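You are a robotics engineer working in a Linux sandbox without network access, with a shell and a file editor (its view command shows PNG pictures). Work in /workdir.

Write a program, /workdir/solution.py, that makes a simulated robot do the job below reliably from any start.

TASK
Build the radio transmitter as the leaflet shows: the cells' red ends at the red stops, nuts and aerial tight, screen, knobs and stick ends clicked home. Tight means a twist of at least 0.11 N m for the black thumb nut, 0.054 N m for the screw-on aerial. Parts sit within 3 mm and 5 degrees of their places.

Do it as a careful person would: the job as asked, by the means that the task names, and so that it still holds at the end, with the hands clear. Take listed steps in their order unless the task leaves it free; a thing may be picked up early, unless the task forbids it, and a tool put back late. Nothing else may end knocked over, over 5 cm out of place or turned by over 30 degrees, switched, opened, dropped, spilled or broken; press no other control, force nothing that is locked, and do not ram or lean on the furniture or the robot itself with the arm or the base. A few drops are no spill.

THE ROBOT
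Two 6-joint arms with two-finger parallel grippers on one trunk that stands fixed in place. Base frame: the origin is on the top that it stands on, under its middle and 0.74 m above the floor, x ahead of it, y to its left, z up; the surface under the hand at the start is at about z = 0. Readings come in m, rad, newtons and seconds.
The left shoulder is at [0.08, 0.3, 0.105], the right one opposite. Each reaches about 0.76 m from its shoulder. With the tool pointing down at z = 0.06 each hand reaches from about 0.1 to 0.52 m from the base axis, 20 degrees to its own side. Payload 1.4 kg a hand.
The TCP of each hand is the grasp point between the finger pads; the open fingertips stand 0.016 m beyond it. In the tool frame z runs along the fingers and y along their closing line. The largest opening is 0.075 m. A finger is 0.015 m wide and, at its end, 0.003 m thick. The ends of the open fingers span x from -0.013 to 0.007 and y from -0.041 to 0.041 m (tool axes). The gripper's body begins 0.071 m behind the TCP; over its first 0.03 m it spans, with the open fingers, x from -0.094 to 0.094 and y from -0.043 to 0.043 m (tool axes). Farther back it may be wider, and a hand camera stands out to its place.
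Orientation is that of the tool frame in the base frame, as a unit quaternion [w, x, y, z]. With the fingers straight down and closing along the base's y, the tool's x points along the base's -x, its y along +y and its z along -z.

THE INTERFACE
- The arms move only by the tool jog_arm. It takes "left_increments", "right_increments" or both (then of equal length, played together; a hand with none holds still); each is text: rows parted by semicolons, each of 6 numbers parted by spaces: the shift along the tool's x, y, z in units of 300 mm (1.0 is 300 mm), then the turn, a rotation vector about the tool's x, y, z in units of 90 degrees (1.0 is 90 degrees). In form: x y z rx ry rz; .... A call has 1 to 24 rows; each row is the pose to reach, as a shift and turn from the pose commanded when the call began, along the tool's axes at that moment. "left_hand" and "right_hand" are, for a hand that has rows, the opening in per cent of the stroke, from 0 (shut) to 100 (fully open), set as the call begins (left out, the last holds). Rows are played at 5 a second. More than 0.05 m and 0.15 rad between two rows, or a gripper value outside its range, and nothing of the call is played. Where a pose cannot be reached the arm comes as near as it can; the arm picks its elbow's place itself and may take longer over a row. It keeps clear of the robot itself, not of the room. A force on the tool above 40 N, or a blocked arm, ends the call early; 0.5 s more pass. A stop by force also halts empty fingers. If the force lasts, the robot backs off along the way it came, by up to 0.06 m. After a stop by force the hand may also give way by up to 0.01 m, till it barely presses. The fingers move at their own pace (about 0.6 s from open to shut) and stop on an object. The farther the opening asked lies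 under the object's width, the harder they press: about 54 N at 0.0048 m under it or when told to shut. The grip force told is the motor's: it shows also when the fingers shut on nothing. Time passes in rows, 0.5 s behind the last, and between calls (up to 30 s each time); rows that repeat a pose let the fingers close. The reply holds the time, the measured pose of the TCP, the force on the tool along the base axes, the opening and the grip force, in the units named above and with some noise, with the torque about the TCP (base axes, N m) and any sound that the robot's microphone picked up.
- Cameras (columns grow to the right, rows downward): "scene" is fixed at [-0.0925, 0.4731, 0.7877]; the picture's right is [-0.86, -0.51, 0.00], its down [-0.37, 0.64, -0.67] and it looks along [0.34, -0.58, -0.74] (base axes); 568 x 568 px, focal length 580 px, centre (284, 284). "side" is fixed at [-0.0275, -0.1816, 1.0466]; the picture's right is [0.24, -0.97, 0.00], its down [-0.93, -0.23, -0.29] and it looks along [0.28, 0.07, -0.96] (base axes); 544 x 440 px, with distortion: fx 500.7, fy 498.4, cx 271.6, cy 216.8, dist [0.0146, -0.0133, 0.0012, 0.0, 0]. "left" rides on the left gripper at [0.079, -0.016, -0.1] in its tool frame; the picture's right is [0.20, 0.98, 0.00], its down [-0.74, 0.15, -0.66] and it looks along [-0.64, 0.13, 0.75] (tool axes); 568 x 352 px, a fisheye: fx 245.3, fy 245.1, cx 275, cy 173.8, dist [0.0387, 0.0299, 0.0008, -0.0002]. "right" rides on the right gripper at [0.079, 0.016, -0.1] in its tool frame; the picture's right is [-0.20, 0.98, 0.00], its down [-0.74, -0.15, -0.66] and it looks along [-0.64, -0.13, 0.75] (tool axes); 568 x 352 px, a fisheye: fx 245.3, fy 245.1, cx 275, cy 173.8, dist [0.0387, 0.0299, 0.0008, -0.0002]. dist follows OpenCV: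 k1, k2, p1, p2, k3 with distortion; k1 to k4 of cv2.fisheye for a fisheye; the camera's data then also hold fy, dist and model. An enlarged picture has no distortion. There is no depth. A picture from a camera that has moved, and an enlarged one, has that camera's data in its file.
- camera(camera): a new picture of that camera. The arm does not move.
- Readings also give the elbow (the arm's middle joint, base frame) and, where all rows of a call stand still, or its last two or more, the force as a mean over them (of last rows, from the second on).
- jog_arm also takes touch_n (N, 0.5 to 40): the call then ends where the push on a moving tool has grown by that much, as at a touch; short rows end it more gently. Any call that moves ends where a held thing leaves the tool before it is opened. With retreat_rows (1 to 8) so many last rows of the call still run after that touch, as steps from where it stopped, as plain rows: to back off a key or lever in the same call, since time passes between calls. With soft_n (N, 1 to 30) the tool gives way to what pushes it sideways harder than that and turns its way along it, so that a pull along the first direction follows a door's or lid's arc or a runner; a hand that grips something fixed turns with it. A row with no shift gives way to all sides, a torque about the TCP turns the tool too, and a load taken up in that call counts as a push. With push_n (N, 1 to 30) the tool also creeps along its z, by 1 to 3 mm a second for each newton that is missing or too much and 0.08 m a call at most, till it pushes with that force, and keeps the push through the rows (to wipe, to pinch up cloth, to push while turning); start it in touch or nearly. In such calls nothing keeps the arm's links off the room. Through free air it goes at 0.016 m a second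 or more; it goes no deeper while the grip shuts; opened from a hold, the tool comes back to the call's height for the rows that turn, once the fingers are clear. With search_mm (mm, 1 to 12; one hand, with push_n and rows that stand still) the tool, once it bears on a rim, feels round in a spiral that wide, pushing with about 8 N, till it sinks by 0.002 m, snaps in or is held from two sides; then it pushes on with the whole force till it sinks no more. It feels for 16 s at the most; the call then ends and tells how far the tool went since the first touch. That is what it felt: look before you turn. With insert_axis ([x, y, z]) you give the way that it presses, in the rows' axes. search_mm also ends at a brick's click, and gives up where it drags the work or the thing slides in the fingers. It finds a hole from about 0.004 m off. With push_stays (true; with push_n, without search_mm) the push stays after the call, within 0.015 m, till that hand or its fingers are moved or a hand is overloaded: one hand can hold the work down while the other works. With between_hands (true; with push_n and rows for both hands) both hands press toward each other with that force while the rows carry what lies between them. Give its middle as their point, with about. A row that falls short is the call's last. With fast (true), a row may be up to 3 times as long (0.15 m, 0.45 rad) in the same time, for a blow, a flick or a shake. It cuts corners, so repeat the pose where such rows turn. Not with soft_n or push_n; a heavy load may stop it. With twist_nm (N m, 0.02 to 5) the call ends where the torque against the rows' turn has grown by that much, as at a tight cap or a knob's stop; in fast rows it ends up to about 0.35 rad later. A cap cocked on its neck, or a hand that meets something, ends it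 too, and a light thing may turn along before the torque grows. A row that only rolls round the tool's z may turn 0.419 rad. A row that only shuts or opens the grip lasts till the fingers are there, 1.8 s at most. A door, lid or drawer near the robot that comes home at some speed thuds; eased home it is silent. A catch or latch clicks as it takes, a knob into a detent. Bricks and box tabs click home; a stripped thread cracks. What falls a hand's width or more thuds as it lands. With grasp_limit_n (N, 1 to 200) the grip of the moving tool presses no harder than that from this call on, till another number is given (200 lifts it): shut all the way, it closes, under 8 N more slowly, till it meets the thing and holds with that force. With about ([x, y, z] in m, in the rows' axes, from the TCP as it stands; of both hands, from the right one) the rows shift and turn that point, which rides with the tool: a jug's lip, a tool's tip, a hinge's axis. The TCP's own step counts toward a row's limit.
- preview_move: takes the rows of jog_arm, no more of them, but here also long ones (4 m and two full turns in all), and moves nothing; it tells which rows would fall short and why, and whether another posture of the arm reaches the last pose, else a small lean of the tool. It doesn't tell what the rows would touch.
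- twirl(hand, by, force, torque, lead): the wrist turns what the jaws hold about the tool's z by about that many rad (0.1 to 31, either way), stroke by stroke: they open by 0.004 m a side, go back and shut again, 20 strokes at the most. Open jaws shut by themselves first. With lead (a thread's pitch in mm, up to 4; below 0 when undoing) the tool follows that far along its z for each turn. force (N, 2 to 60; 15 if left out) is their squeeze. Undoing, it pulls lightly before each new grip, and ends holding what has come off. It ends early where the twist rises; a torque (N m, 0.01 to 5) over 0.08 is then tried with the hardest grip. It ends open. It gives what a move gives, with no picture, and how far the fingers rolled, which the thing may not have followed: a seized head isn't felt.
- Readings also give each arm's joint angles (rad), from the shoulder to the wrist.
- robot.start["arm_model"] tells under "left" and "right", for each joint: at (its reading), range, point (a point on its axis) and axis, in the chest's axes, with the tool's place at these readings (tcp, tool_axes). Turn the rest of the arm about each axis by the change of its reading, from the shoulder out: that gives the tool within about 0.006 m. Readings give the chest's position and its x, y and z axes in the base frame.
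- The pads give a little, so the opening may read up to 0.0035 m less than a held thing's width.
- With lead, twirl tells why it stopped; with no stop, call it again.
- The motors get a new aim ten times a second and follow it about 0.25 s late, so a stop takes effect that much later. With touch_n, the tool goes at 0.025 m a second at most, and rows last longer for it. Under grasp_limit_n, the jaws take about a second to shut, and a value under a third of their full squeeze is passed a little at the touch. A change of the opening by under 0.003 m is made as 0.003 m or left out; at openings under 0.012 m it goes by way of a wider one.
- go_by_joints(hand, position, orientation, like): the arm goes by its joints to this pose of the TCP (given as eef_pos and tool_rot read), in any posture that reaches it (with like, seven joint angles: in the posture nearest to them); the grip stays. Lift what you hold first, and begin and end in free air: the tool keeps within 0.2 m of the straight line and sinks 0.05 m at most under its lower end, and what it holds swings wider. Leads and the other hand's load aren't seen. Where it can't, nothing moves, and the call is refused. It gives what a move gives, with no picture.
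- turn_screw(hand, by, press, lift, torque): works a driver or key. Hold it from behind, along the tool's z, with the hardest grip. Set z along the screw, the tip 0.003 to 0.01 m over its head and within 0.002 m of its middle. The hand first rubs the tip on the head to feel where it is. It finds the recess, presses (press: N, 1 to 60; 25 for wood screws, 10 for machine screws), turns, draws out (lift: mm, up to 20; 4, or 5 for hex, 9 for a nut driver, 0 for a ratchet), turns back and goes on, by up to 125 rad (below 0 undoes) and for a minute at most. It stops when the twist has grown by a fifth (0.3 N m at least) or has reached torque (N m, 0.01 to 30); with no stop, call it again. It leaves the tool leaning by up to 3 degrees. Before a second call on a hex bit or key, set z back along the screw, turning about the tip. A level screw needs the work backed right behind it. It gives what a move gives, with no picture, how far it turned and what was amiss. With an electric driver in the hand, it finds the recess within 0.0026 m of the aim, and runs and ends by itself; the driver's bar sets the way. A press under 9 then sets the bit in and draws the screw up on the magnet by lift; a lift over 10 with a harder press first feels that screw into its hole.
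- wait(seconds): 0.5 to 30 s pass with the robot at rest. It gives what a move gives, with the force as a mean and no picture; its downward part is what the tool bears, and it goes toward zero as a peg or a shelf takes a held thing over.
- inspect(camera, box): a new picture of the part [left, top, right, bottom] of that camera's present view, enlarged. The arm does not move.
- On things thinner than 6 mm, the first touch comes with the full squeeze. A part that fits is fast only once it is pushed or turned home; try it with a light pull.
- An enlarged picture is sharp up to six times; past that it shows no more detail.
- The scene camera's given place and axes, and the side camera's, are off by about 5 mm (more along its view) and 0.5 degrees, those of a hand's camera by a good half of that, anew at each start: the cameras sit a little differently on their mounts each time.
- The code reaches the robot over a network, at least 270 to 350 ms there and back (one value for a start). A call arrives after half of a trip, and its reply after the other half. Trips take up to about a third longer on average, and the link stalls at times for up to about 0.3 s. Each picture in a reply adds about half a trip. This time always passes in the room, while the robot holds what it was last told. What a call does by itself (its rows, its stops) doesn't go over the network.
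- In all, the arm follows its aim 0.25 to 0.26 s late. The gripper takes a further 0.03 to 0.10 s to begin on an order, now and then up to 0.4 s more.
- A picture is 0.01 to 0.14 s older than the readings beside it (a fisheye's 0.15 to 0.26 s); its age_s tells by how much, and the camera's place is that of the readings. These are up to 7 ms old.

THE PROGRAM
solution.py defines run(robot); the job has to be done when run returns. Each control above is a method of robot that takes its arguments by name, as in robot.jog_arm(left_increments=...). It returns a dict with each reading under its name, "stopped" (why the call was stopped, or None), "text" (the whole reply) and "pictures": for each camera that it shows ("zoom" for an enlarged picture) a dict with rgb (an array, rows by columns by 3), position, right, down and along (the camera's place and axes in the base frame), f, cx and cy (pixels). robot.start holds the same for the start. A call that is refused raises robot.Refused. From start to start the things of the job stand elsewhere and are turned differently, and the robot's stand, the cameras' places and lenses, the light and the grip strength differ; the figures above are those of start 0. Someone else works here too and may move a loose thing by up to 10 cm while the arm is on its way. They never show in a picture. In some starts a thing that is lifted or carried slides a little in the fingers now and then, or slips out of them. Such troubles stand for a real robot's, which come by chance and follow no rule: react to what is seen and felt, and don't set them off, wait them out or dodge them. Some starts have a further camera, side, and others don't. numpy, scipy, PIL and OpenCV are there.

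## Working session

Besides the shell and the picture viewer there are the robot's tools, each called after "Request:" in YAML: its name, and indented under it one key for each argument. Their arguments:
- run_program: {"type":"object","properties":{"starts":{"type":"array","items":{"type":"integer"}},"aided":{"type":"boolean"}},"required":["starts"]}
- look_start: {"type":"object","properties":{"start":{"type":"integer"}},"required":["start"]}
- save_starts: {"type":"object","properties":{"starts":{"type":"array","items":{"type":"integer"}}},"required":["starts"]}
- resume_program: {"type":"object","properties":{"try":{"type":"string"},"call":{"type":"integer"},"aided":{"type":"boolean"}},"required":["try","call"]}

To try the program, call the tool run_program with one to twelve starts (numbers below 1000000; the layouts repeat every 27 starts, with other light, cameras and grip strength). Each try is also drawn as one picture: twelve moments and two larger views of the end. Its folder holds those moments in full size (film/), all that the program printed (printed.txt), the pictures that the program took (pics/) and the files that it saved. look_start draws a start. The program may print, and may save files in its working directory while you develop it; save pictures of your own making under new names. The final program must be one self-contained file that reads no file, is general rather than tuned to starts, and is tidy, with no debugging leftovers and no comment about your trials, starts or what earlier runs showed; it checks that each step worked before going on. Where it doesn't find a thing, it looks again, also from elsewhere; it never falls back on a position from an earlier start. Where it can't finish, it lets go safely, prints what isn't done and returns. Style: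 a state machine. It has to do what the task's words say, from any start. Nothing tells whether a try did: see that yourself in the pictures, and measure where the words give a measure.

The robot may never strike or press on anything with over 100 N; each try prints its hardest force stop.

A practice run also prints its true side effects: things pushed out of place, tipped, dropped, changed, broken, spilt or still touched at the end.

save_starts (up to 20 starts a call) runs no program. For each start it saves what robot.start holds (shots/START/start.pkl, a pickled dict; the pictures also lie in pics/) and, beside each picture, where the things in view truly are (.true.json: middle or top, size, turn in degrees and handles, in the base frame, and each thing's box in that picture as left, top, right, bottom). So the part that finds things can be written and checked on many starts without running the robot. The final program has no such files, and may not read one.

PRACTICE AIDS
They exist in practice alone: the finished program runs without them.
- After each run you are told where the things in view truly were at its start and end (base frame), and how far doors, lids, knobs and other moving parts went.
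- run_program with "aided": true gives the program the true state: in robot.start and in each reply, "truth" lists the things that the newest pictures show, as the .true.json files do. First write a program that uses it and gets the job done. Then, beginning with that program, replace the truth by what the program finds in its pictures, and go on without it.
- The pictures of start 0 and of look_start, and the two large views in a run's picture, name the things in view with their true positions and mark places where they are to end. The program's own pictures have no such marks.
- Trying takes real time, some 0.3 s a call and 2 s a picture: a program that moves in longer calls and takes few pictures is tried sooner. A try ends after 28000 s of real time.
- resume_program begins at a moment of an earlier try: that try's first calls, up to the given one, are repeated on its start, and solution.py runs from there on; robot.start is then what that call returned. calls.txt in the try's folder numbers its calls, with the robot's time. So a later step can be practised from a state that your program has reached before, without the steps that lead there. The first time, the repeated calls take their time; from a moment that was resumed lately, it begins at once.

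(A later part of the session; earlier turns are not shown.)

Request:
run_program:
  starts: [243,244,246,247,249,250,252,255,257,260,262]
  aided: true

```text
start 243: the program ran to its end; ended at 743 s after 452 calls; force stops 0; side effects: none; picture: runs/028_start243/film.png
truly, at the start (base frame, m): transmitter back shell middle [0.172, 0.077, 0.026], turned -153.0 degrees; transmitter face shell middle [0.392, 0.077, 0.019], turned 92.0 degrees; main board middle [0.469, 0.205, 0.019], turned 176.0 degrees; radio module middle [0.347, -0.427, 0.023], turned 154.0 degrees; red stick gimbal middle [0.364, -0.088, 0.025], turned 10.0 degrees; toggle unit middle [0.17, -0.354, 0.026], turned 164.0 degrees; green round cell middle [0.152, -0.281, 0.009], turned 106.0 degrees; blue stick gimbal middle [0.249, 0.284, 0.025], turned -97.0 degrees; toggle unit middle [0.464, -0.289, 0.026], turned -157.0 degrees; green round cell middle [0.298, -0.179, 0.013], turned -95.0 degrees; display screen middle [0.35, -0.168, 0.01], turned -84.0 degrees; black thumb nut middle [0.323, -0.307, 0.009], turned -97.0 degrees; silver stick end middle [0.238, -0.37, 0.007], turned 10.0 degrees; yellow knob middle [0.468, -0.126, 0.008], turned 91.0 degrees; black thumb nut middle [0.26, -0.414, 0.009], turned -72.0 degrees; silver stick end middle [0.172, -0.527, 0.007], turned -44.0 degrees
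truly, at the end (base frame, m): transmitter back shell middle [0.172, 0.077, 0.026], turned -153.0 degrees; transmitter face shell middle [0.392, 0.077, 0.019], turned 92.0 degrees; main board middle [0.16, 0.102, 0.033], turned -153.0 degrees; radio module middle [0.347, -0.427, 0.023], turned 154.0 degrees; red stick gimbal middle [0.364, -0.088, 0.025], turned 10.0 degrees; toggle unit middle [0.17, -0.354, 0.026], turned 164.0 degrees; green round cell middle [0.257, -0.055, 0.009], turned -44.0 degrees; blue stick gimbal middle [0.249, 0.284, 0.025], turned -97.0 degrees; toggle unit middle [0.464, -0.289, 0.026], turned -157.0 degrees; green round cell middle [0.178, 0.142, 0.02], turned -153.0 degrees; display screen middle [0.16, 0.102, 0.026], turned -152.0 degrees; black thumb nut middle [0.323, -0.307, 0.009], turned -97.0 degrees; silver stick end middle [0.238, -0.37, 0.007], turned 10.0 degrees; yellow knob middle [0.468, -0.126, 0.008], turned 91.0 degrees; black thumb nut middle [0.26, -0.414, 0.009], turned -72.0 degrees; silver stick end middle [0.172, -0.527, 0.007], turned -44.0 degrees
Not done: cell, toggle, toggle, module, red gimbal, blue gimbal, face shell, thumb nut, thumb nut, knob, knob, stick end, stick end, aerial - the cell could not be put in

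start 244: the program ran to its end; ended at 1712 s after 874 calls; force stops 0; side effects: none; picture: runs/028_start244/film.png
truly, at the start (base frame, m): transmitter back shell middle [0.291, 0.053, 0.026], turned -90.0 degrees; transmitter face shell middle [0.416, 0.235, 0.019], turned 3.0 degrees; main board middle [0.131, 0.159, 0.019], turned 18.0 degrees; radio module middle [0.489, -0.257, 0.023], turned -103.0 degrees; red stick gimbal middle [0.473, 0.081, 0.025], turned 80.0 degrees; toggle unit middle [0.161, 0.013, 0.026], turned -42.0 degrees; green round cell middle [0.145, -0.141, 0.012], turned -11.0 degrees; blue stick gimbal middle [0.28, 0.305, 0.025], turned 121.0 degrees; toggle unit middle [0.437, -0.019, 0.026], turned -22.0 degrees; green round cell middle [0.294, -0.129, 0.009], turned 110.0 degrees; display screen middle [0.37, -0.114, 0.01], turned 134.0 degrees; black thumb nut middle [0.426, -0.177, 0.009], turned -102.0 degrees; silver stick end middle [0.119, -0.233, 0.007], turned -80.0 degrees; yellow knob middle [0.485, -0.11, 0.008], turned -98.0 degrees; black thumb nut middle [0.337, -0.232, 0.009], turned -11.0 degrees; silver stick end middle [0.311, -0.326, 0.007], turned -44.0 degrees
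truly, at the end (base frame, m): transmitter back shell middle [0.292, 0.053, 0.026], turned -89.0 degrees; transmitter face shell middle [0.292, 0.052, 0.037], turned -89.0 degrees; main board middle [0.264, 0.052, 0.033], turned -89.0 degrees; radio module middle [0.343, 0.053, 0.027], turned -89.0 degrees; red stick gimbal middle [0.306, 0.094, 0.029], turned 91.0 degrees; toggle unit middle [0.344, 0.113, 0.03], turned 1.0 degrees; green round cell middle [0.238, 0.016, 0.02], turned -89.0 degrees; blue stick gimbal middle [0.307, 0.011, 0.029], turned 91.0 degrees; toggle unit middle [0.345, -0.007, 0.03], turned -89.0 degrees; green round cell middle [0.236, 0.088, 0.02], turned -89.0 degrees; display screen middle [0.264, 0.052, 0.026], turned -89.0 degrees; black thumb nut middle [0.288, 0.127, 0.05], turned -83.0 degrees; silver stick end middle [0.306, 0.094, 0.056], turned 64.0 degrees; yellow knob middle [0.265, -0.002, 0.049], turned -84.0 degrees; black thumb nut middle [0.291, -0.022, 0.05], turned 93.0 degrees; silver stick end middle [0.307, 0.011, 0.056], turned -155.0 degrees

start 246: the program ran to its end; ended at 1756 s after 941 calls; force stops 0; side effects: none; picture: runs/028_start246/film.png
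truly, at the start (base frame, m): transmitter back shell middle [0.194, 0.084, 0.026], turned -106.0 degrees; transmitter face shell middle [0.408, 0.273, 0.019], turned -119.0 degrees; main board middle [0.391, 0.495, 0.019], turned -54.0 degrees; radio module middle [0.388, -0.335, 0.023], turned -149.0 degrees; red stick gimbal middle [0.176, 0.248, 0.025], turned -132.0 degrees; toggle unit middle [0.388, -0.146, 0.026], turned -36.0 degrees; green round cell middle [0.164, -0.094, 0.012], turned 19.0 degrees; blue stick gimbal middle [0.261, 0.295, 0.025], turned 167.0 degrees; toggle unit middle [0.204, -0.402, 0.026], turned 37.0 degrees; green round cell middle [0.307, -0.081, 0.009], turned -93.0 degrees; display screen middle [0.347, 0.005, 0.01], turned -113.0 degrees; black thumb nut middle [0.289, -0.17, 0.009], turned -89.0 degrees; silver stick end middle [0.124, -0.141, 0.007], turned -43.0 degrees; yellow knob middle [0.42, 0.067, 0.008], turned -143.0 degrees; black thumb nut middle [0.456, -0.144, 0.009], turned 99.0 degrees; silver stick end middle [0.163, -0.403, 0.007], turned -62.0 degrees
truly, at the end (base frame, m): transmitter back shell middle [0.194, 0.081, 0.026], turned -107.0 degrees; transmitter face shell middle [0.193, 0.081, 0.037], turned -107.0 degrees; main board middle [0.167, 0.089, 0.033], turned -107.0 degrees; red stick gimbal middle [0.219, 0.117, 0.029], turned 163.0 degrees; toggle unit middle [0.261, 0.123, 0.03], turned -17.0 degrees; green round cell middle [0.151, 0.131, 0.02], turned -107.0 degrees; blue stick gimbal middle [0.195, 0.036, 0.029], turned 163.0 degrees; toggle unit middle [0.226, 0.009, 0.03], turned 73.0 degrees; green round cell middle [0.131, 0.064, 0.02], turned -107.0 degrees; display screen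 middle [0.167, 0.089, 0.026], turned -107.0 degrees; black thumb nut middle [0.212, 0.153, 0.05], turned -114.0 degrees; silver stick end middle [0.219, 0.117, 0.056], turned 30.0 degrees; yellow knob middle [0.183, 0.14, 0.049], turned -113.0 degrees; black thumb nut middle [0.169, 0.011, 0.05], turned 141.0 degrees; silver stick end middle [0.195, 0.036, 0.056], turned 110.0 degrees; yellow knob middle [0.151, 0.037, 0.049], turned 111.0 degrees

start 247: the program ran to its end; ended at 2069 s after 1073 calls; force stops 0; side effects: none; picture: runs/028_start247/film.png
truly, at the start (base frame, m): transmitter back shell middle [0.169, 0.12, 0.026], turned 156.0 degrees; transmitter face shell middle [0.403, 0.257, 0.019], turned 143.0 degrees; main board middle [0.226, 0.448, 0.019], turned 122.0 degrees; radio module middle [0.163, -0.194, 0.023], turned -138.0 degrees; red stick gimbal middle [0.248, 0.282, 0.025], turned 157.0 degrees; toggle unit middle [0.483, -0.039, 0.026], turned -69.0 degrees; green round cell middle [0.18, -0.103, 0.013], turned -67.0 degrees; blue stick gimbal middle [0.327, 0.065, 0.025], turned -81.0 degrees; toggle unit middle [0.2, -0.424, 0.026], turned 11.0 degrees; green round cell middle [0.225, -0.084, 0.013], turned -67.0 degrees; display screen middle [0.344, -0.127, 0.01], turned 17.0 degrees; black thumb nut middle [0.244, -0.21, 0.009], turned -33.0 degrees; silver stick end middle [0.32, -0.307, 0.007], turned -75.0 degrees; yellow knob middle [0.441, -0.046, 0.008], turned 102.0 degrees; black thumb nut middle [0.258, -0.31, 0.009], turned -161.0 degrees; silver stick end middle [0.205, -0.36, 0.007], turned -166.0 degrees
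truly, at the end (base frame, m): transmitter back shell middle [0.173, 0.12, 0.026], turned 154.0 degrees; transmitter face shell middle [0.174, 0.12, 0.037], turned 155.0 degrees; main board middle [0.186, 0.145, 0.033], turned 155.0 degrees; radio module middle [0.151, 0.074, 0.027], turned -27.0 degrees; red stick gimbal middle [0.205, 0.089, 0.029], turned 64.0 degrees; toggle unit middle [0.205, 0.046, 0.03], turned -26.0 degrees; green round cell middle [0.166, 0.185, 0.02], turned 154.0 degrees; blue stick gimbal middle [0.13, 0.125, 0.029], turned 154.0 degrees; toggle unit middle [0.097, 0.098, 0.03], turned -26.0 degrees; green round cell middle [0.229, 0.154, 0.02], turned 155.0 degrees; display screen middle [0.186, 0.145, 0.026], turned 155.0 degrees; black thumb nut middle [0.242, 0.09, 0.05], turned -127.0 degrees; silver stick end middle [0.205, 0.089, 0.056], turned -49.0 degrees; yellow knob middle [0.235, 0.122, 0.049], turned 122.0 degrees; black thumb nut middle [0.107, 0.155, 0.05], turned -147.0 degrees; silver stick end middle [0.13, 0.125, 0.056], turned 39.0 degrees

start 249: the program ran to its end; ended at 1751 s after 953 calls; force stops 0; side effects: none; picture: runs/028_start249/film.png
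truly, at the start (base frame, m): transmitter back shell middle [0.291, -0.047, 0.026], turned -90.0 degrees; transmitter face shell middle [0.334, 0.174, 0.019], turned -83.0 degrees; main board middle [0.298, 0.35, 0.019], turned 159.0 degrees; radio module middle [0.435, -0.156, 0.023], turned 163.0 degrees; red stick gimbal middle [0.451, -0.071, 0.025], turned -5.0 degrees; toggle unit middle [0.114, -0.113, 0.026], turned -107.0 degrees; green round cell middle [0.176, -0.31, 0.009], turned 163.0 degrees; blue stick gimbal middle [0.105, -0.037, 0.025], turned 20.0 degrees; toggle unit middle [0.467, -0.325, 0.026], turned -129.0 degrees; green round cell middle [0.273, -0.197, 0.013], turned -65.0 degrees; display screen middle [0.349, -0.217, 0.01], turned 27.0 degrees; black thumb nut middle [0.32, -0.326, 0.009], turned 144.0 degrees; silver stick end middle [0.344, -0.37, 0.007], turned -62.0 degrees; yellow knob middle [0.418, -0.205, 0.008], turned 10.0 degrees; black thumb nut middle [0.338, -0.465, 0.009], turned 155.0 degrees; silver stick end middle [0.098, -0.455, 0.007], turned -83.0 degrees
truly, at the end (base frame, m): transmitter back shell middle [0.292, -0.048, 0.026], turned -90.0 degrees; transmitter face shell middle [0.291, -0.048, 0.037], turned -90.0 degrees; main board middle [0.264, -0.048, 0.033], turned -90.0 degrees; radio module middle [0.342, -0.048, 0.027], turned 90.0 degrees; red stick gimbal middle [0.305, -0.006, 0.029], turned 90.0 degrees; toggle unit middle [0.344, 0.012, 0.03], turned 0.0 degrees; blue stick gimbal middle [0.306, -0.09, 0.029], turned 0.0 degrees; toggle unit middle [0.344, -0.108, 0.03], turned -89.0 degrees; green round cell middle [0.237, -0.013, 0.02], turned -89.0 degrees; display screen middle [0.264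, -0.048, 0.026], turned -90.0 degrees; black thumb nut middle [0.288, 0.026, 0.05], turned 77.0 degrees; silver stick end middle [0.305, -0.006, 0.056], turned 113.0 degrees; yellow knob middle [0.264, 0.006, 0.049], turned -2.0 degrees; black thumb nut middle [0.289, -0.123, 0.05], turned -163.0 degrees; silver stick end middle [0.306, -0.09, 0.056], turned -156.0 degrees; yellow knob middle [0.263, -0.102, 0.049], turned -82.0 degrees

start 250: the program ran to its end; ended at 1837 s after 931 calls; force stops 0; side effects: none; picture: runs/028_start250/film.png
truly, at the start (base frame, m): transmitter back shell middle [0.262, 0.046, 0.026], turned 5.0 degrees; transmitter face shell middle [0.398, 0.335, 0.019], turned 79.0 degrees; main board middle [0.159, 0.332, 0.019], turned 72.0 degrees; radio module middle [0.545, -0.217, 0.023], turned 22.0 degrees; red stick gimbal middle [0.257, 0.326, 0.025], turned -48.0 degrees; toggle unit middle [0.223, -0.274, 0.026], turned -160.0 degrees; green round cell middle [0.199, -0.099, 0.011], turned -25.0 degrees; blue stick gimbal middle [0.26, 0.438, 0.025], turned -62.0 degrees; toggle unit middle [0.468, 0.059, 0.026], turned -172.0 degrees; green round cell middle [0.294, -0.079, 0.013], turned -102.0 degrees; display screen middle [0.355, -0.146, 0.01], turned -89.0 degrees; black thumb nut middle [0.444, -0.127, 0.009], turned 33.0 degrees; silver stick end middle [0.138, -0.219, 0.007], turned -53.0 degrees; yellow knob middle [0.466, -0.07, 0.008], turned 16.0 degrees; black thumb nut middle [0.324, -0.224, 0.009], turned 13.0 degrees; silver stick end middle [0.293, -0.274, 0.007], turned 126.0 degrees
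truly, at the end (base frame, m): transmitter back shell middle [0.262, 0.046, 0.026], turned 6.0 degrees; transmitter face shell middle [0.262, 0.046, 0.037], turned 6.0 degrees; main board middle [0.265, 0.018, 0.033], turned 6.0 degrees; radio module middle [0.256, 0.097, 0.027], turned -176.0 degrees; red stick gimbal middle [0.219, 0.056, 0.029], turned -84.0 degrees; toggle unit middle [0.316, 0.104, 0.03], turned 7.0 degrees; green round cell middle [0.303, -0.005, 0.02], turned 5.0 degrees; blue stick gimbal middle [0.302, 0.065, 0.029], turned -84.0 degrees; toggle unit middle [0.197, 0.092, 0.03], turned 96.0 degrees; green round cell middle [0.232, -0.012, 0.02], turned 6.0 degrees; display screen middle [0.265, 0.018, 0.026], turned 6.0 degrees; black thumb nut middle [0.188, 0.036, 0.05], turned 48.0 degrees; silver stick end middle [0.219, 0.056, 0.056], turned 11.0 degrees; yellow knob middle [0.319, 0.023, 0.049], turned -159.0 degrees; black thumb nut middle [0.336, 0.051, 0.05], turned -14.0 degrees; silver stick end middle [0.302, 0.065, 0.056], turned 17.0 degrees

start 252: the program ran to its end; ended at 2834 s after 1601 calls; force stops 0; side effects: none; picture: runs/028_start252/film.png
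truly, at the start (base frame, m): transmitter back shell middle [0.382, 0.091, 0.026], turned -16.0 degrees; transmitter face shell middle [0.38, 0.293, 0.019], turned -94.0 degrees; main board middle [0.535, 0.445, 0.019], turned -48.0 degrees; radio module middle [0.508, -0.259, 0.023], turned -172.0 degrees; red stick gimbal middle [0.166, 0.161, 0.025], turned 173.0 degrees; toggle unit middle [0.11, -0.006, 0.026], turned 83.0 degrees; green round cell middle [0.282, -0.135, 0.009], turned 174.0 degrees; blue stick gimbal middle [0.247, 0.45, 0.025], turned 51.0 degrees; toggle unit middle [0.364, -0.194, 0.026], turned -53.0 degrees; green round cell middle [0.282, -0.059, 0.013], turned -95.0 degrees; display screen middle [0.388, -0.052, 0.01], turned 65.0 degrees; black thumb nut middle [0.19, -0.146, 0.009], turned 125.0 degrees; silver stick end middle [0.286, -0.271, 0.007], turned 117.0 degrees; yellow knob middle [0.454, -0.117, 0.008], turned -83.0 degrees; black thumb nut middle [0.273, -0.226, 0.009], turned -24.0 degrees; silver stick end middle [0.228, -0.204, 0.007], turned 154.0 degrees
truly, at the end (base frame, m): transmitter back shell middle [0.391, 0.089, 0.026], turned -16.0 degrees; transmitter face shell middle [0.391, 0.089, 0.037], turned -16.0 degrees; main board middle [0.384, 0.062, 0.033], turned -16.0 degrees; radio module middle [0.405, 0.138, 0.027], turned -17.0 degrees; red stick gimbal middle [0.354, 0.114, 0.029], turned -106.0 degrees; toggle unit middle [0.463, 0.122, 0.03], turned -106.0 degrees; green round cell middle [0.409, 0.026, 0.02], turned -16.0 degrees; blue stick gimbal middle [0.435, 0.091, 0.029], turned 74.0 degrees; toggle unit middle [0.347, 0.156, 0.03], turned -16.0 degrees; green round cell middle [0.342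, 0.046, 0.02], turned -16.0 degrees; display screen middle [0.384, 0.062, 0.026], turned -16.0 degrees; black thumb nut middle [0.319, 0.107, 0.05], turned 174.0 degrees; silver stick end middle [0.435, 0.091, 0.056], turned -166.0 degrees; yellow knob middle [0.436, 0.048, 0.049], turned 2.0 degrees; black thumb nut middle [0.462, 0.066, 0.05], turned 170.0 degrees; silver stick end middle [0.354, 0.114, 0.056], turned -51.0 degrees

start 255: the program ran to its end; ended at 1780 s after 920 calls; force stops 0; side effects: none; picture: runs/028_start255/film.png
truly, at the start (base frame, m): transmitter back shell middle [0.177, 0.076, 0.026], turned -6.0 degrees; transmitter face shell middle [0.398, 0.338, 0.019], turned 107.0 degrees; main board middle [0.21, 0.25, 0.019], turned 17.0 degrees; radio module middle [0.39, -0.282, 0.023], turned 21.0 degrees; red stick gimbal middle [0.339, 0.131, 0.025], turned -147.0 degrees; toggle unit middle [0.144, -0.034, 0.026], turned 67.0 degrees; green round cell middle [0.315, 0.054, 0.009], turned -127.0 degrees; blue stick gimbal middle [0.422, 0.036, 0.025], turned 141.0 degrees; toggle unit middle [0.24, -0.2, 0.026], turned 48.0 degrees; green round cell middle [0.294, -0.054, 0.011], turned -88.0 degrees; display screen middle [0.373, -0.057, 0.01], turned -68.0 degrees; black thumb nut middle [0.299, -0.174, 0.009], turned -175.0 degrees; silver stick end middle [0.085, -0.109, 0.007], turned -77.0 degrees; yellow knob middle [0.467, -0.045, 0.008], turned 83.0 degrees; black thumb nut middle [0.439, -0.217, 0.009], turned 22.0 degrees; silver stick end middle [0.241, -0.296, 0.007], turned 41.0 degrees
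truly, at the end (base frame, m): transmitter back shell middle [0.175, 0.074, 0.026], turned -5.0 degrees; transmitter face shell middle [0.175, 0.074, 0.037], turned -5.0 degrees; main board middle [0.173, 0.046, 0.033], turned -5.0 degrees; radio module middle [0.18, 0.125, 0.027], turned 174.0 degrees; red stick gimbal middle [0.135, 0.091, 0.029], turned -95.0 degrees; toggle unit middle [0.12, 0.131, 0.03], turned -5.0 degrees; green round cell middle [0.136, 0.022, 0.02], turned -5.0 degrees; blue stick gimbal middle [0.218, 0.085, 0.029], turned 176.0 degrees; toggle unit middle [0.239, 0.121, 0.03], turned 175.0 degrees; green round cell middle [0.206, 0.016, 0.02], turned -5.0 degrees; display screen middle [0.173, 0.046, 0.026], turned -5.0 degrees; black thumb nut middle [0.101, 0.078, 0.05], turned -142.0 degrees; silver stick end middle [0.135, 0.091, 0.056], turned 8.0 degrees; yellow knob middle [0.119, 0.051, 0.049], turned -57.0 degrees; black thumb nut middle [0.249, 0.065, 0.05], turned 16.0 degrees; silver stick end middle [0.218, 0.085, 0.056], turned -141.0 degrees

start 257: the program ran to its end; ended at 1790 s after 923 calls; force stops 0; side effects: none; picture: runs/028_start257/film.png
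truly, at the start (base frame, m): transmitter back shell middle [0.171, 0.134, 0.026], turned -14.0 degrees; transmitter face shell middle [0.274, 0.333, 0.019], turned 81.0 degrees; main board middle [0.288, 0.585, 0.019], turned 131.0 degrees; radio module middle [0.446, 0.086, 0.023], turned -27.0 degrees; red stick gimbal middle [0.435, 0.524, 0.025], turned -123.0 degrees; toggle unit middle [0.372, 0.104, 0.026], turned 176.0 degrees; green round cell middle [0.236, -0.125, 0.009], turned 168.0 degrees; blue stick gimbal middle [0.412, 0.44, 0.025], turned -144.0 degrees; toggle unit middle [0.217, -0.181, 0.026], turned 110.0 degrees; green round cell middle [0.266, -0.012, 0.013], turned -96.0 degrees; display screen middle [0.345, -0.006, 0.01], turned -86.0 degrees; black thumb nut middle [0.48, -0.056, 0.009], turned -61.0 degrees; silver stick end middle [0.193, -0.243, 0.007], turned 160.0 degrees; yellow knob middle [0.393, 0.141, 0.008], turned -142.0 degrees; black thumb nut middle [0.468, -0.103, 0.009], turned 91.0 degrees; silver stick end middle [0.32, -0.331, 0.007], turned -29.0 degrees
truly, at the end (base frame, m): transmitter back shell middle [0.17, 0.134, 0.026], turned -14.0 degrees; transmitter face shell middle [0.17, 0.134, 0.037], turned -14.0 degrees; main board middle [0.163, 0.107, 0.033], turned -14.0 degrees; radio module middle [0.182, 0.184, 0.027], turned 164.0 degrees; red stick gimbal middle [0.133, 0.159, 0.029], turned -105.0 degrees; toggle unit middle [0.125, 0.2, 0.03], turned -104.0 degrees; green round cell middle [0.191, 0.072, 0.02], turned -14.0 degrees; blue stick gimbal middle [0.214, 0.138, 0.029], turned 166.0 degrees; toggle unit middle [0.24, 0.17, 0.03], turned 76.0 degrees; green round cell middle [0.122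, 0.089, 0.02], turned -14.0 degrees; display screen middle [0.163, 0.107, 0.026], turned -14.0 degrees; black thumb nut middle [0.097, 0.15, 0.05], turned -66.0 degrees; silver stick end middle [0.133, 0.159, 0.056], turned 75.0 degrees; yellow knob middle [0.111, 0.12, 0.049], turned -176.0 degrees; black thumb nut middle [0.241, 0.113, 0.05], turned 140.0 degrees; silver stick end middle [0.214, 0.138, 0.056], turned -17.0 degrees

start 260: the program ran to its end; ended at 1805 s after 967 calls; force stops 0; side effects: none; picture: runs/028_start260/film.png
truly, at the start (base frame, m): transmitter back shell middle [0.343, -0.238, 0.026], turned -164.0 degrees; transmitter face shell middle [0.429, -0.041, 0.019], turned -95.0 degrees; main board middle [0.1, -0.119, 0.019], turned -53.0 degrees; radio module middle [0.417, -0.585, 0.023], turned 41.0 degrees; red stick gimbal middle [0.222, 0.165, 0.025], turned -109.0 degrees; toggle unit middle [0.262, -0.521, 0.026], turned 160.0 degrees; green round cell middle [0.144, -0.305, 0.013], turned -102.0 degrees; blue stick gimbal middle [0.28, 0.038, 0.025], turned 141.0 degrees; toggle unit middle [0.184, -0.549, 0.026], turned -70.0 degrees; green round cell middle [0.191, -0.315, 0.013], turned -102.0 degrees; display screen middle [0.279, -0.389, 0.01], turned -71.0 degrees; black thumb nut middle [0.355, -0.458, 0.009], turned -19.0 degrees; silver stick end middle [0.159, -0.654, 0.007], turned 69.0 degrees; yellow knob middle [0.483, -0.28, 0.008], turned -94.0 degrees; black thumb nut middle [0.398, -0.482, 0.009], turned -75.0 degrees; silver stick end middle [0.206, -0.754, 0.007], turned -136.0 degrees
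truly, at the end (base frame, m): transmitter back shell middle [0.341, -0.237, 0.026], turned -163.0 degrees; transmitter face shell middle [0.34, -0.237, 0.037], turned -163.0 degrees; main board middle [0.333, -0.21, 0.033], turned -163.0 degrees; radio module middle [0.356, -0.286, 0.027], turned 16.0 degrees; red stick gimbal middle [0.385, -0.238, 0.029], turned -163.0 degrees; toggle unit middle [0.414, -0.27, 0.03], turned -162.0 degrees; blue stick gimbal middle [0.305, -0.263, 0.029], turned 107.0 degrees; toggle unit middle [0.3, -0.305, 0.03], turned 17.0 degrees; green round cell middle [0.359, -0.174, 0.02], turned -162.0 degrees; display screen middle [0.333, -0.21, 0.026], turned -163.0 degrees; black thumb nut middle [0.412, -0.212, 0.05], turned 119.0 degrees; silver stick end middle [0.385, -0.238, 0.056], turned 50.0 degrees; yellow knob middle [0.384, -0.194, 0.049], turned -36.0 degrees; black thumb nut middle [0.269, -0.256, 0.05], turned 5.0 degrees; silver stick end middle [0.305, -0.263, 0.056], turned -86.0 degrees; yellow knob middle [0.281, -0.226, 0.049], turned 169.0 degrees

start 262: the program ran to its end; ended at 1894 s after 998 calls; force stops 0; side effects: none; picture: runs/028_start262/film.png
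truly, at the start (base frame, m): transmitter back shell middle [0.337, 0.176, 0.026], turned -175.0 degrees; transmitter face shell middle [0.344, 0.383, 0.019], turned 111.0 degrees; main board middle [0.353, 0.589, 0.019], turned 0.0 degrees; radio module middle [0.108, 0.027, 0.023], turned -21.0 degrees; red stick gimbal middle [0.2, 0.372, 0.025], turned -15.0 degrees; toggle unit middle [0.419, -0.15, 0.026], turned 178.0 degrees; green round cell middle [0.242, 0.022, 0.009], turned -102.0 degrees; blue stick gimbal middle [0.207, 0.303, 0.025], turned 96.0 degrees; toggle unit middle [0.359, -0.189, 0.026], turned 175.0 degrees; green round cell middle [0.18, 0.126, 0.013], turned -59.0 degrees; display screen middle [0.325, 0.0, 0.01], turned 63.0 degrees; black thumb nut middle [0.411, -0.108, 0.009], turned -73.0 degrees; silver stick end middle [0.274, -0.102, 0.007], turned -71.0 degrees; yellow knob middle [0.458, 0.003, 0.008], turned 144.0 degrees; black thumb nut middle [0.29, -0.174, 0.009], turned 9.0 degrees; silver stick end middle [0.151, -0.295, 0.007], turned 172.0 degrees
truly, at the end (base frame, m): transmitter back shell middle [0.337, 0.176, 0.026], turned -174.0 degrees; transmitter face shell middle [0.338, 0.176, 0.037], turned -174.0 degrees; main board middle [0.334, 0.204, 0.033], turned -174.0 degrees; radio module middle [0.342, 0.125, 0.027], turned 4.0 degrees; red stick gimbal middle [0.38, 0.166, 0.029], turned -84.0 degrees; toggle unit middle [0.402, 0.13, 0.03], turned -174.0 degrees; green round cell middle [0.296, 0.227, 0.02], turned -174.0 degrees; blue stick gimbal middle [0.297, 0.157, 0.029], turned 96.0 degrees; toggle unit middle [0.283, 0.118, 0.03], turned -84.0 degrees; green round cell middle [0.366, 0.234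, 0.02], turned -174.0 degrees; display screen middle [0.334, 0.204, 0.026], turned -175.0 degrees; black thumb nut middle [0.411, 0.186, 0.05], turned -165.0 degrees; silver stick end middle [0.38, 0.166, 0.056], turned -169.0 degrees; yellow knob middle [0.28, 0.198, 0.049], turned -146.0 degrees; black thumb nut middle [0.262, 0.171, 0.05], turned 73.0 degrees; silver stick end middle [0.297, 0.157, 0.056], turned 111.0 degrees
```

```bash
cd /workdir; python tools/sumlog.py 028 | sed 's/\(!orc\)\+/!orc/g' | cut -c1-1100
```

```text
028_start243 0:board [wake][calibrate][survey] | 94:board cacagCAIk(0.6) | 126:screen cagCAIPk(-3.6) | 158:cell cagCAIk(7.1) | 186:cell c!orcag!REFcagd!nogo[reroute][put_aside]dcagdca!orcca!orccagdca!orcca!orcca!orcca!orcca!orccagdca!orcca!orcca!orcca!orcca!orcca!orcca!orccagdca!orcca!orcca!orcca!orcca!orcca!orccagdca!orcca!orccagdcagdcagdca!orccagdca!orcca!orcc[withdraw] 452  743.1 end real 1080 cpu 156
    Not done: cell, toggle, toggle, module, red gimbal, blue gimbal, face shell, thumb nut, thumb nut, knob, knob, stick end, stick end, aerial - the cell could not be put in
028_start244 0:board [wake][calibrate][survey] | 86:board cacagCAIk(0.2) | 125:screen cagCAIPk(-2.7) | 155:cell cagCAIk(4.4) | 180:cell cagCAIk(4.0) | 211:toggle cagCAIk(0.7) | 239:toggle cagCAIk(0.7) | 270:module cagCAIk(0.8) | 301:red gim cagdcagCAIk(-0.1) | 343:blue gi cagCAIk(0.6) | 370:face sh cagC!STOP383[recover][search]cagCAIk(-0.0) | 416:thumb n cagdcagCAISrTk(2.1) | 514:thumb n cagCAISrTk(5.0) | 588:knob cagCAIPk(-0.7) | 617:knob cagCAIPk(-2.2) | 648:stick e c!orcagdcagdcagCAIPk(-0.8) | 728:stick e cagdcagCAIPk(-2.7) | 780:aerial cagdcagCAISrTk(2.1) | 873: c[withdraw] 874 1712.1 end real 2736 cpu 89
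    
028_start246 0:board [wake][calibrate][survey] | 91:board ca?[search]cagCAIk(0.6) | 132:screen cagCAIPk(-0.2) | 159:cell cag!STOP171[recover][search]cagCAIk(4.4){0.88 -0.0 1.3 0.5 0.6 0.9 -0.0} | 215:cell cagCAIk(5.9) | 243:toggle cagCAIk(0.9) | 275:toggle cagCAIk(1.1) | 304:module cagCAIk(0.8) | 338:red gim c!orcagCAIk(0.6) | 372:blue gi cagCAIk(0.7) | 397:face sh cagCAIk(0.7) | 429:thumb n cagdcagCAISrTk(2.3) | 524:thumb n cagCAISrTk(0.3) | 603:knob cagCAIPk(-1.0) | 635:knob cagdcagCAIPk(-1.3) | 684:stick e cacagdcagdcagCAIPk(0.2) | 762:stick e cagdcagdcagCAIPk(-0.8){0.79 -0.3 0.5 3.2 1.2 -0.7 -0.2} | 848:aerial cagdcagCAISrTk(1.8) | 940: c[withdraw] 941 1755.7 end real 2788 cpu 98
    
028_start247 0:board [wake][calibrate][survey] | 112:board cagCAIk(0.6) | 137:screen ca?[search]cagCAIP[retry](-0.2)CAIP[retry](-0.1)[put_aside]dcagCAIPk(0.6) | 248:cell cagCAIk(4.9) | 275:cell cagdcagCAIk(6.8) | 317:toggle cagCAIk(0.4) | 344:toggle cagCAIk(1.0) | 369:module c!orcagCAIk(0.1) | 411:red gim cagCAIk(0.6) | 438:blue gi cagCAIk(0.7) | 462:face sh cagCAIk(1.2) | 496:thumb n cagCAISrTk(3.0) | 668:thumb n cagdcagCAISrTk(1.1){0.76 -1.6 0.9 -0.8 2.4 -2.0 -1.6} | 773:knob cagCAIPk(-4.0) | 807:knob cagCAIPk(-3.8) | 835:stick e cagdcagCAIPk(-0.3) | 885:stick e cagdcagdcagCAIPk(-0.7) | 956:aerial cagdcagdcagCAISrTk(2.1) | 1072: c[withdraw] 1073 2068.9 end real 3101 cpu 89
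    
028_start249 0:board [wake][calibrate][survey] | 90:board cagCAIk(-0.1) | 118:screen cagCAIPk(-1.3) | 147:cell cagCAIk(4.9) | 172:cell cagca?[search]cagCAIk(5.0) | 245:toggle cagCAIk(0.3) | 270:toggle cagCAIk(0.6) | 301:module cagCAIk(0.9) | 330:red gim cagCAIk(0.2) | 359:blue gi cagCAIk(0.1) | 387:face sh cagCAIk(0.2) | 419:thumb n cagCAISrTk(0.5) | 496:thumb n cagCAISrTk(0.9) | 570:knob cagCAIPk(-2.3) | 594:knob cagCAIPk(-1.2) | 623:stick e cagdcagdcagCAIPk(-2.2) | 695:stick e c!orcagdcagdcagCAIPk(-0.6) | 777:aerial cagcagcagcagcagcagdcagdcagCAISrTk(2.3){0.84 0.6 1.7 -1.3 0.2 -0.2 0.1} | 952: c[withdraw] 953 1750.9 end real 2699 cpu 97
    
028_start250 0:board [wake][calibrate][survey] | 110:board c!orcagdcagCAIk(0.5) | 162:screen cagCAIPk(-2.1) | 188:cell cagCAIk(4.2) | 215:cell cagCAIk(5.8) | 241:toggle cagCAIk(0.5) | 265:toggle cagCAIk(0.1) | 295:module cagdcagCAIk(0.9) | 338:red gim cagCAIk(0.5) | 363:blue gi cagCAIk(0.4) | 388:face sh cagC!nogoAIk(0.3) | 419:thumb n cagCAISrTrTk(1.9) | 504:thumb n cagdcagCAISrTk(3.1) | 602:knob cagCAIPk(-1.4) | 637:knob cagCAIPk(-2.1) | 666:stick e c!orcagdcagdcagCAIPk(-1.2) | 740:stick e cacagdcagdcagCAIPk(-2.6) | 816:aerial cagdcagdcagCAISrTk(0.1) | 930: c[withdraw] 931 1836.9 end real 2989 cpu 93
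    
028_start252 0:board [wake][calibrate][survey] | 106:board cagcagCAIk(0.6) | 149:screen ca?[search]cagdcagCAIPk(-1.4) | 208:cell cagCAIk(4.6) | 238:cell cagdcagCAIk(5.1) | 287:toggle cagCAIk(0.1) | 315:toggle cagCAIk(0.6) | 353:module cagdcagCAIk(1.1) | 399:red gim cagCAIk(0.6) | 425:blue gi cagCAIk(0.4) | 448:face sh cagCAIk(0.1) | 477:thumb n cagCAISrTk(3.2) | 554:thumb n cagdcagCAISrTrTrTrTrTrTrTrTrTrTrTrTrTrTrTrTrTrTrTrTrTrTrTrTrTrTrTrTrTrTrTrTrTrTrTrTrTrTrTrTrTrTrTrTrTrTrTrTrTrTrTrTrTk(1.7) | 1194:knob cagCAIPk(-4.7) | 1229:knob cagdcagCAIPk(-2.4) | 1281:stick e cacagdcagdcagCAIPk(-1.6) | 1355:stick e cacagdcagdcagCAIPk(-2.3) | 1431:aerial cagcagcagcagcagdcagdcagCAISrTk(1.7) | 1600: c[withdraw] 1601 2833.6 end real 4486 cpu 121
    
028_start255 0:board [wake][calibrate][survey] | 111:board cagCAIk(0.2) | 145:screen cagCAIPk(-1.5) | 173:cell cagCAIk(5.2) | 200:cell cagCAIk(4.4) | 234:toggle cagCAIk(0.5) | 257:toggle cagCAIk(-0.1) | 284:module cagCAIk(0.6) | 316:red gim cagCAIk(0.5) | 344:blue gi cagCAIk(0.4) | 370:face sh cagCAIk(1.0){0.83 -0.8 1.8 0.3 -0.1 0.1 0.0} | 403:thumb n cagdcagCAISrTk(2.6) | 502:thumb n cagCAISrTk(1.7) | 590:knob cagCAIPk(-1.7) | 628:knob cagCAIPk(-3.0) | 667:stick e cagdcagdcagCAIPk(0.2) | 751:stick e cagdcagdcagCAIPk(-0.3) | 821:aerial cagdcagCAISrTk(1.9) | 919: c[withdraw] 920 1779.9 end real 2857 cpu 91
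    
028_start257 0:board [wake][calibrate][survey] | 95:board cacacagCAIk(0.9) | 133:screen cagCAIPk(-1.0) | 157:cell cagCAI[put_aside]dcagCAIk(5.4) | 212:cell cagCAIk(4.3) | 241:toggle ca!orccagCAIk(1.0) | 271:toggle cagCAIk(0.8) | 309:module cagCAIk(1.0) | 337:red gim cagCAIk(0.7) | 361:blue gi cagCAIk(0.5) | 387:face sh cagCAIk(1.3) | 421:thumb n cagdcagCAISrTk(2.2) | 523:thumb n cagdcagCAISrTk(2.7) | 629:knob cagCAIPk(-0.6) | 657:knob cagCAIPk(-1.2) | 683:stick e cacagdcagdcagCAIPk(-1.1){0.76 0.2 -0.2 3.6 0.0 -2.4 -0.0} | 775:stick e cagdcagCAIPk(-0.5) | 825:aerial cagdcagCAISrTk(2.1){0.81 1.1 -0.4 -3.2 0.1 0.1 0.3} | 922: c[withdraw] 923 1790.2 end real 2809 cpu 93
    
028_start260 0:board [wake][calibrate][survey] | 131:board cagCAIk(0.8) | 163:screen cagCAIPk(-2.2) | 193:cell cagCAIk(8.4) | 262:cell c!orcagc!orcagdcagCAIk(6.1) | 360:toggle cagCAIk(0.7) | 391:toggle cagCAIk(1.1) | 418:module cagCAIk(1.1) | 447:red gim cagCAIk(0.5) | 477:blue gi cagCAIk(0.5) | 503:face sh cagC!nogoAIk(0.5) | 531:thumb n cagCAISrTk(2.5) | 605:thumb n cagCAISrTk(1.0) | 683:knob cagCAIPk(-2.9) | 712:knob cagCAIPk(-0.7) | 741:stick e cacagdcagdcagCAIPk(-2.7) | 813:stick e cagdcagCAIPk(-1.2){0.79 0.4 0.3 3.6 0.2 -2.2 -0.1} | 874:aerial cagdcagCAISrTk(-0.3) | 966: c[withdraw] 967 1804.9 end real 2913 cpu 113
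    
028_start262 0:board [wake][calibrate][survey] | 85:board cagCAIk(0.2) | 115:screen cagCAIPk(-0.2) | 143:cell cagdcag!STOP171[recover][search]cagCAIk(5.0) | 199:cell cagdcagCAIk(4.8) | 245:toggle cagdcagCAIk(0.9) | 294:toggle cagCAIk(-0.1) | 329:module cacagCAIk(0.7) | 362:red gim cagCAIk(0.6) | 391:blue gi cag!STOP405[recover][search]cagCAIk(0.5) | 444:face sh cagCAIk(0.3) | 476:thumb n cagdcagCAISrTk(1.1) | 580:thumb n cagdcagCAISrTk(3.1) | 682:knob cagCAIPk(-1.1) | 711:knob cagdcagCAIPk(-0.5) | 757:stick e cacagdcagCAIPk(-1.3) | 818:stick e c!orcagdcagdcagCA??IPk(-0.7) | 901:aerial cagdcagCAISrTk(0.6) | 997: c[withdraw] 998 1894.2 end real 2852 cpu 98
    
```

```bash
cd /workdir; awk '$1>=150' runs/028_start243/log.txt | grep -v 'glide\|travel\|take_aim\|stroke\|ORACLE' | cut -c1-230 | head -120
```

```text
 151  295.3    press 2.5 [-0.33 -0.4   1.6  -0.13  0.17  0.  ]
 151  295.3 == push screen pat 0.97 real 488 cpu 51 mem 321 h 1.6
 152  296.9    press 10 [-0.28 -1.15  0.27 -0.49  0.21  0.12]
 153  298.6    press 18 [ 0.01 -1.8  -1.09 -0.83  0.13  0.02]
 154  300.2    jog_arm right {} F [-1.6, -0.3, 23.4] T -0.03 op 0.023 53.8  heard: snap
 154  300.2    press 25 [-0.24 -2.03 -3.57 -1.34  0.37  0.09]
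 154  300.2 == check screen pat 0.97 real 494 cpu 51 mem 321 h -3.6
 158  304.7  pic 51 locate back shell True 0.739 700 moved [ 0.06 -1.13 -0.08 -0.01  0.   -0.05] z -0.1 tilt 0.01
 158  304.7    seated? screen 0.849 [-0.17  0.31  1.24  0.2   0.33  0.2 ]
 158  304.7 == choose cell pat 1.00 real 501 cpu 51 mem 321
 158  304.7 plan cell [ 0.29 -0.19  0.01] 11 0.0s [('right', 70, '', 18, 32, 0.31, array([ 0.29, -0.19,  0.01])), ('right', 70, '', 18, 26, 0.46, array([0.18, 0.14, 0.02]))]
 158  304.7 == approach cell pat 0.97 real 501 cpu 51 mem 321
 163  310.6  pic 52 locate cell True 0.813 313 moved [1.43 4.88 1.88 1.71 0.58 0.27] z 13.2 tilt 90.66
 163  310.6 merit 0.795
 163  310.6 == grasp cell pat 0.97 real 511 cpu 52 mem 321
 167  317.9    jog_arm right {'right_hand': 0.0} F [0.3, -0.5, 0.4] T 0.0 op 0.017 53.5  
 169  319.5  pic 53 load cell True 0.765 off [-0.03 -0.08 -0.52 -0.    0.29 -0.1 ] 
 169  319.5 == carry cell pat 0.97 real 520 cpu 52 mem 321
 171  323.9  pic 54 load cell True 0.767 off [ 1.47  0.2  -2.38 -0.07  0.82  0.15] 
 171  323.9  pic 54 locate back shell True 0.741 446 moved [ 0.72 -0.39 -0.08 -0.03  0.03 -0.01] z -0.1 tilt 0.05
 171  323.9 == align cell pat 0.97 real 526 cpu 52 mem 321
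 174  327.0  pic 55 load cell True 0.735 off [ 0.34  0.   -1.04  0.23  0.47  0.07] 
 174  327.0  pic 55 locate back shell True 0.7 494 moved [-0.08  0.5   0.09  0.    0.09 -0.04] z 0.1 tilt 0.09
 178  331.9 == insert cell pat 0.97 real 536 cpu 52 mem 321
 182  336.9 == check cell pat 0.97 real 542 cpu 52 mem 321 h 7.1
 186  341.1  pic 56 locate back shell True 0.741 700 moved [ 0.26 -0.27  0.19 -0.03  0.02  0.07] z 0.2 tilt 0.04
 186  341.1    seated? cell 0.908 [-0.87 -0.75  0.85 -0.11 -0.06 -0.08]
 186  341.1 == choose cell pat 1.00 real 548 cpu 53 mem 321
 193  341.1 plan cell [ 0.14 -0.29  0.01] 4 3.2s [('right', 110, '', 18, 26, 3.01, array([ 0.14, -0.29,  0.01])), ('right', 110, '', 18, 32, 0.88, array([ 0.18, -0.09,  0.01]))]
 193  341.1 == approach cell pat 0.97 real 555 cpu 56 mem 322
 198  353.8  pic 57 locate cell True 0.976 292 moved [ 0.04 -0.43  0.95  0.48  1.15 -0.05] z 11.4 tilt 89.79
 198  353.8 merit 0.986
 198  353.8 == grasp cell pat 0.97 real 563 cpu 56 mem 322
 199  355.5    jog_arm right {} F [0.7, -0.4, 1.3] T 0.01 op 0.026 0.1  
 200  355.5 REFUSED go_by_joints it found no way there; nothing moved
 201  356.9 == choose cell pat 0.97 real 566 cpu 56 mem 322
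 208  356.9 plan cell [ 0.14 -0.29  0.01] 4 3.4s [('right', 30, 'rough', 18, 28, 3.46, array([ 0.14, -0.29,  0.01])), ('right', 30, 'rough', 18, 28, 0.97, array([ 0.1 , -0.11,  0.01]))]
 208  356.9 == approach cell pat 0.95 real 572 cpu 60 mem 322
 213  366.5  pic 58 locate cell True 0.97 279 moved [ 0.67 -0.71 -0.45 -1.62 -0.6   0.47] z 10.9 tilt 91.51
 213  366.5 merit 0.965
 213  366.5 == grasp cell pat 0.95 real 581 cpu 60 mem 322
 218  374.9    jog_arm right {'right_hand': 0.0} F [0.6, -0.2, 0.2] T -0.01 op 0.017 54.2  
 220  376.5  pic 59 load cell True 0.962 off [-1.64  0.01  0.38  0.15  0.3  -0.33] 
 220  376.5 == set_down cell pat 0.95 real 593 cpu 60 mem 322
 220  376.5    NOGO right [ 0.1  -0.11  0.04]
 220  376.5 == reroute cell pat 0.95 real 594 cpu 61 mem 332
 220  376.5 == put_aside cell pat 0.92 real 594 cpu 61 mem 332
 220  376.5 == set_down cell pat 0.87 real 594 cpu 61 mem 332
 222  381.3  pic 60 load cell True 0.955 off [-1.66  0.06  0.36  0.11  0.27 -0.31] 
 228  389.4  pic 61 locate cell True 0.95 191 moved [ 5.77 -0.17  0.91 -0.12 -2.02 -2.03] z 10.0 tilt 90.08
 228  389.4 == choose cell pat 0.87 real 615 cpu 62 mem 332
 228  389.4 plan cell [ 0.32 -0.18  0.01] 4 3.2s [('right', -90, '', 18, 32, 0.06, array([ 0.32, -0.18,  0.01])), ('right', -90, '', 18, 32, 0.01, array([ 0.25, -0.06,  0.01]))]
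 228  389.4 == approach cell pat 0.84 real 618 cpu 65 mem 332
 234  402.9  pic 62 locate cell True 0.87 334 moved [ 0.23  1.42 -0.36 -0.6  -4.15  0.49] z 9.6 tilt 90.55
 234  402.9 merit 0.826
 234  402.9 == grasp cell pat 0.84 real 632 cpu 65 mem 332
 239  411.2    jog_arm right {'right_hand': 0.0} F [1.0, 0.9, -0.7] T -0.03 op 0.017 54.1  
 241  412.9  pic 63 load cell True 0.891 off [-0.4   0.1   0.02  0.03 -0.05  0.01] 
 241  412.9 == set_down cell pat 0.84 real 643 cpu 66 mem 332
 243  416.9  pic 64 load cell True 0.886 off [-0.45  0.06  0.12  0.01 -0.11 -0.01] 
 249  425.3  pic 65 locate cell True 0.93 336 moved [ 1.24 -1.64  0.98 -4.2  -2.81 -0.14] z 10.1 tilt 90.97
 249  425.3 == choose cell pat 0.84 real 660 cpu 66 mem 332
 249  425.3 plan cell [ 0.25 -0.06  0.01] 4 0.1s [('left', -90, '', 18, 32, 0.28, array([ 0.25, -0.06,  0.01])), ('left', -90, '', 18, 22, 0.72, array([0.11, 0.11, 0.02]))]
 249  425.3 == approach cell pat 0.82 real 660 cpu 66 mem 332
 251  427.6 == choose cell pat 0.82 real 662 cpu 66 mem 333
 251  427.6 plan cell [ 0.25 -0.06  0.01] 4 0.1s [('left', -90, '', 18, 32, 0.57, array([ 0.25, -0.06,  0.01])), ('left', -90, '', 18, 22, 0.62, array([0.11, 0.11, 0.02]))]
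 251  427.6 == approach cell pat 0.79 real 662 cpu 66 mem 333
 253  429.2 == choose cell pat 0.79 real 664 cpu 67 mem 333
 253  429.2 plan cell [ 0.25 -0.06  0.01] 4 3.5s [('right', -90, '', 18, 32, 0.01, array([ 0.25, -0.06,  0.01])), ('right', -90, '', 18, 32, 0.07, array([ 0.1 , -0.11,  0.01]))]
 253  429.2 == approach cell pat 0.77 real 667 cpu 70 mem 333
 258  436.5  pic 66 locate cell True 0.908 330 moved [-0.36 -0.14 -0.28  0.77  0.65  0.04] z 9.8 tilt 90.89
 258  436.5 merit 0.895
 258  436.5 == grasp cell pat 0.77 real 673 cpu 70 mem 333
 263  445.2    jog_arm right {'right_hand': 0.0} F [1.6, -0.1, 0.6] T 0.01 op 0.017 54.3  
 265  446.8  pic 67 load cell True 0.913 off [-1.27  0.04  0.7   0.   -0.45 -0.13] 
 265  446.8 == set_down cell pat 0.77 real 683 cpu 71 mem 333
 267  450.8  pic 68 load cell True 0.905 off [-1.25  0.07  0.57 -0.03 -0.49 -0.15] 
 273  459.0  pic 69 locate cell True 0.949 333 moved [ 1.09 -0.76  1.46  2.11  0.61 -0.19] z 10.5 tilt 90.61
 273  459.0 == choose cell pat 0.77 real 701 cpu 71 mem 333
 273  459.0 plan cell [ 0.11 -0.11  0.01] 4 0.1s [('left', -90, '', 18, 32, 0.39, array([ 0.11, -0.11,  0.01])), ('left', -90, '', 18, 22, 0.72, array([0.11, 0.11, 0.02]))]
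 273  459.0 == approach cell pat 0.74 real 701 cpu 71 mem 333
 275  461.1 == choose cell pat 0.74 real 703 cpu 71 mem 336
 275  461.1 plan cell [ 0.11 -0.11  0.01] 4 0.1s [('left', -90, '', 18, 32, 0.71, array([ 0.11, -0.11,  0.01])), ('left', -90, '', 18, 22, 0.62, array([0.11, 0.11, 0.02]))]
 275  461.1 == approach cell pat 0.72 real 703 cpu 71 mem 336
 277  462.7 == choose cell pat 0.72 real 706 cpu 72 mem 336
 277  462.7 plan cell [ 0.11 -0.11  0.01] 4 0.1s [('left', -110, '', 18, 32, 0.57, array([ 0.11, -0.11,  0.01])), ('left', -110, '', 18, 22, 1.14, array([0.11, 0.11, 0.02]))]
 277  462.7 == approach cell pat 0.69 real 706 cpu 72 mem 336
 279  464.4 == choose cell pat 0.69 real 708 cpu 72 mem 336
 279  464.4 plan cell [ 0.11 -0.11  0.01] 4 3.3s [('left', -110, '', 18, 32, 0.29, array([ 0.11, -0.11,  0.01])), ('left', -110, '', 18, 32, 0.11, array([0.37, 0.31, 0.01]))]
 279  464.4 == approach cell pat 0.67 real 711 cpu 75 mem 336
 281  469.2 == choose cell pat 0.67 real 715 cpu 75 mem 336
 281  469.2 plan cell [ 0.11 -0.11  0.01] 4 3.5s [('left', -110, '', 18, 32, 0.85, array([ 0.11, -0.11,  0.01])), ('left', -110, '', 18, 22, 1.44, array([0.11, 0.11, 0.02]))]
 281  469.2 == approach cell pat 0.64 real 718 cpu 79 mem 336
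 283  474.2 == choose cell pat 0.64 real 722 cpu 79 mem 336
 283  474.2 plan cell [ 0.11 -0.11  0.01] 4 3.6s [('right', -90, '', 18, 32, 0.07, array([ 0.11, -0.11,  0.01])), ('right', -90, '', 18, 32, 0.06, array([ 0.18, -0.09,  0.01]))]
 283  474.2 == approach cell pat 0.62 real 727 cpu 83 mem 336
 288  481.8  pic 70 locate cell True 0.951 331 moved [-0.33 -0.4  -0.24 -7.55 -0.05  0.21] z 10.3 tilt 90.55
 288  481.8 merit 0.94
 288  481.8 == grasp cell pat 0.62 real 734 cpu 83 mem 336
 292  489.2    jog_arm right {'right_hand': 0.0} F [0.5, -1.0, 0.3] T -0.01 op 0.017 53.7  
 294  490.8  pic 71 load cell True 0.908 off [-0.45  0.09  0.9  -0.02 -0.31 -0.08] 
 294  490.8 == set_down cell pat 0.62 real 743 cpu 83 mem 336
 296  494.2  pic 72 load cell True 0.91 off [-0.47 -0.    1.03 -0.02 -0.23  0.06] 
 302  502.2  pic 73 locate cell True 0.949 333 moved [-0.01 -0.33  1.36  1.79  0.73 -0.22] z 10.4 tilt 90.73
 302  502.2 == choose cell pat 0.62 real 757 cpu 84 mem 336
 302  502.2 plan cell [ 0.18 -0.09  0.01] 4 0.1s [('left', -90, '', 18, 32, 0.46, array([ 0.18, -0.09,  0.01])), ('left', -90, '', 18, 22, 0.72, array([0.11, 0.11, 0.02]))]
 302  502.2 == approach cell pat 0.59 real 757 cpu 84 mem 336
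 304  504.2 == choose cell pat 0.59 real 758 cpu 84 mem 342
 304  504.2 plan cell [ 0.18 -0.09  0.01] 4 0.1s [('left', -110, '', 18, 32, 0.48, array([ 0.18, -0.09,  0.01])), ('left', -110, '', 18, 22, 1.14, array([0.11, 0.11, 0.02]))]
 304  504.2 == approach cell pat 0.57 real 758 cpu 84 mem 342
 306  505.8 == choose cell pat 0.57 real 760 cpu 84 mem 342
 306  505.8 plan cell [ 0.18 -0.09  0.01] 4 3.6s [('left', 110, '', 18, 32, 0.2, array([ 0.18, -0.09,  0.01])), ('left', 110, '', 18, 32, 0.18, array([0.37, 0.31, 0.01]))]
 306  505.8 == approach cell pat 0.54 real 764 cpu 88 mem 342
 308  510.9 == choose cell pat 0.54 real 768 cpu 88 mem 342
 308  510.9 plan cell [ 0.18 -0.09  0.01] 4 3.4s [('left', 90, '', 18, 32, 0.32, array([ 0.18, -0.09,  0.01])), ('left', 90, '', 18, 32, 0.1, array([0.28, 0.19, 0.01]))]
 308  510.9 == approach cell pat 0.52 real 771 cpu 91 mem 342
 310  515.8 == choose cell pat 0.52 real 776 cpu 91 mem 342
 310  515.8 plan cell [ 0.18 -0.09  0.01] 4 3.6s [('left', -110, '', 18, 32, 0.78, array([ 0.18, -0.09,  0.01])), ('left', -110, '', 18, 22, 1.44, array([0.11, 0.11, 0.02]))]
 310  515.8 == approach cell pat 0.49 real 780 cpu 95 mem 342
 312  520.9 == choose cell pat 0.49 real 785 cpu 95 mem 342
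```

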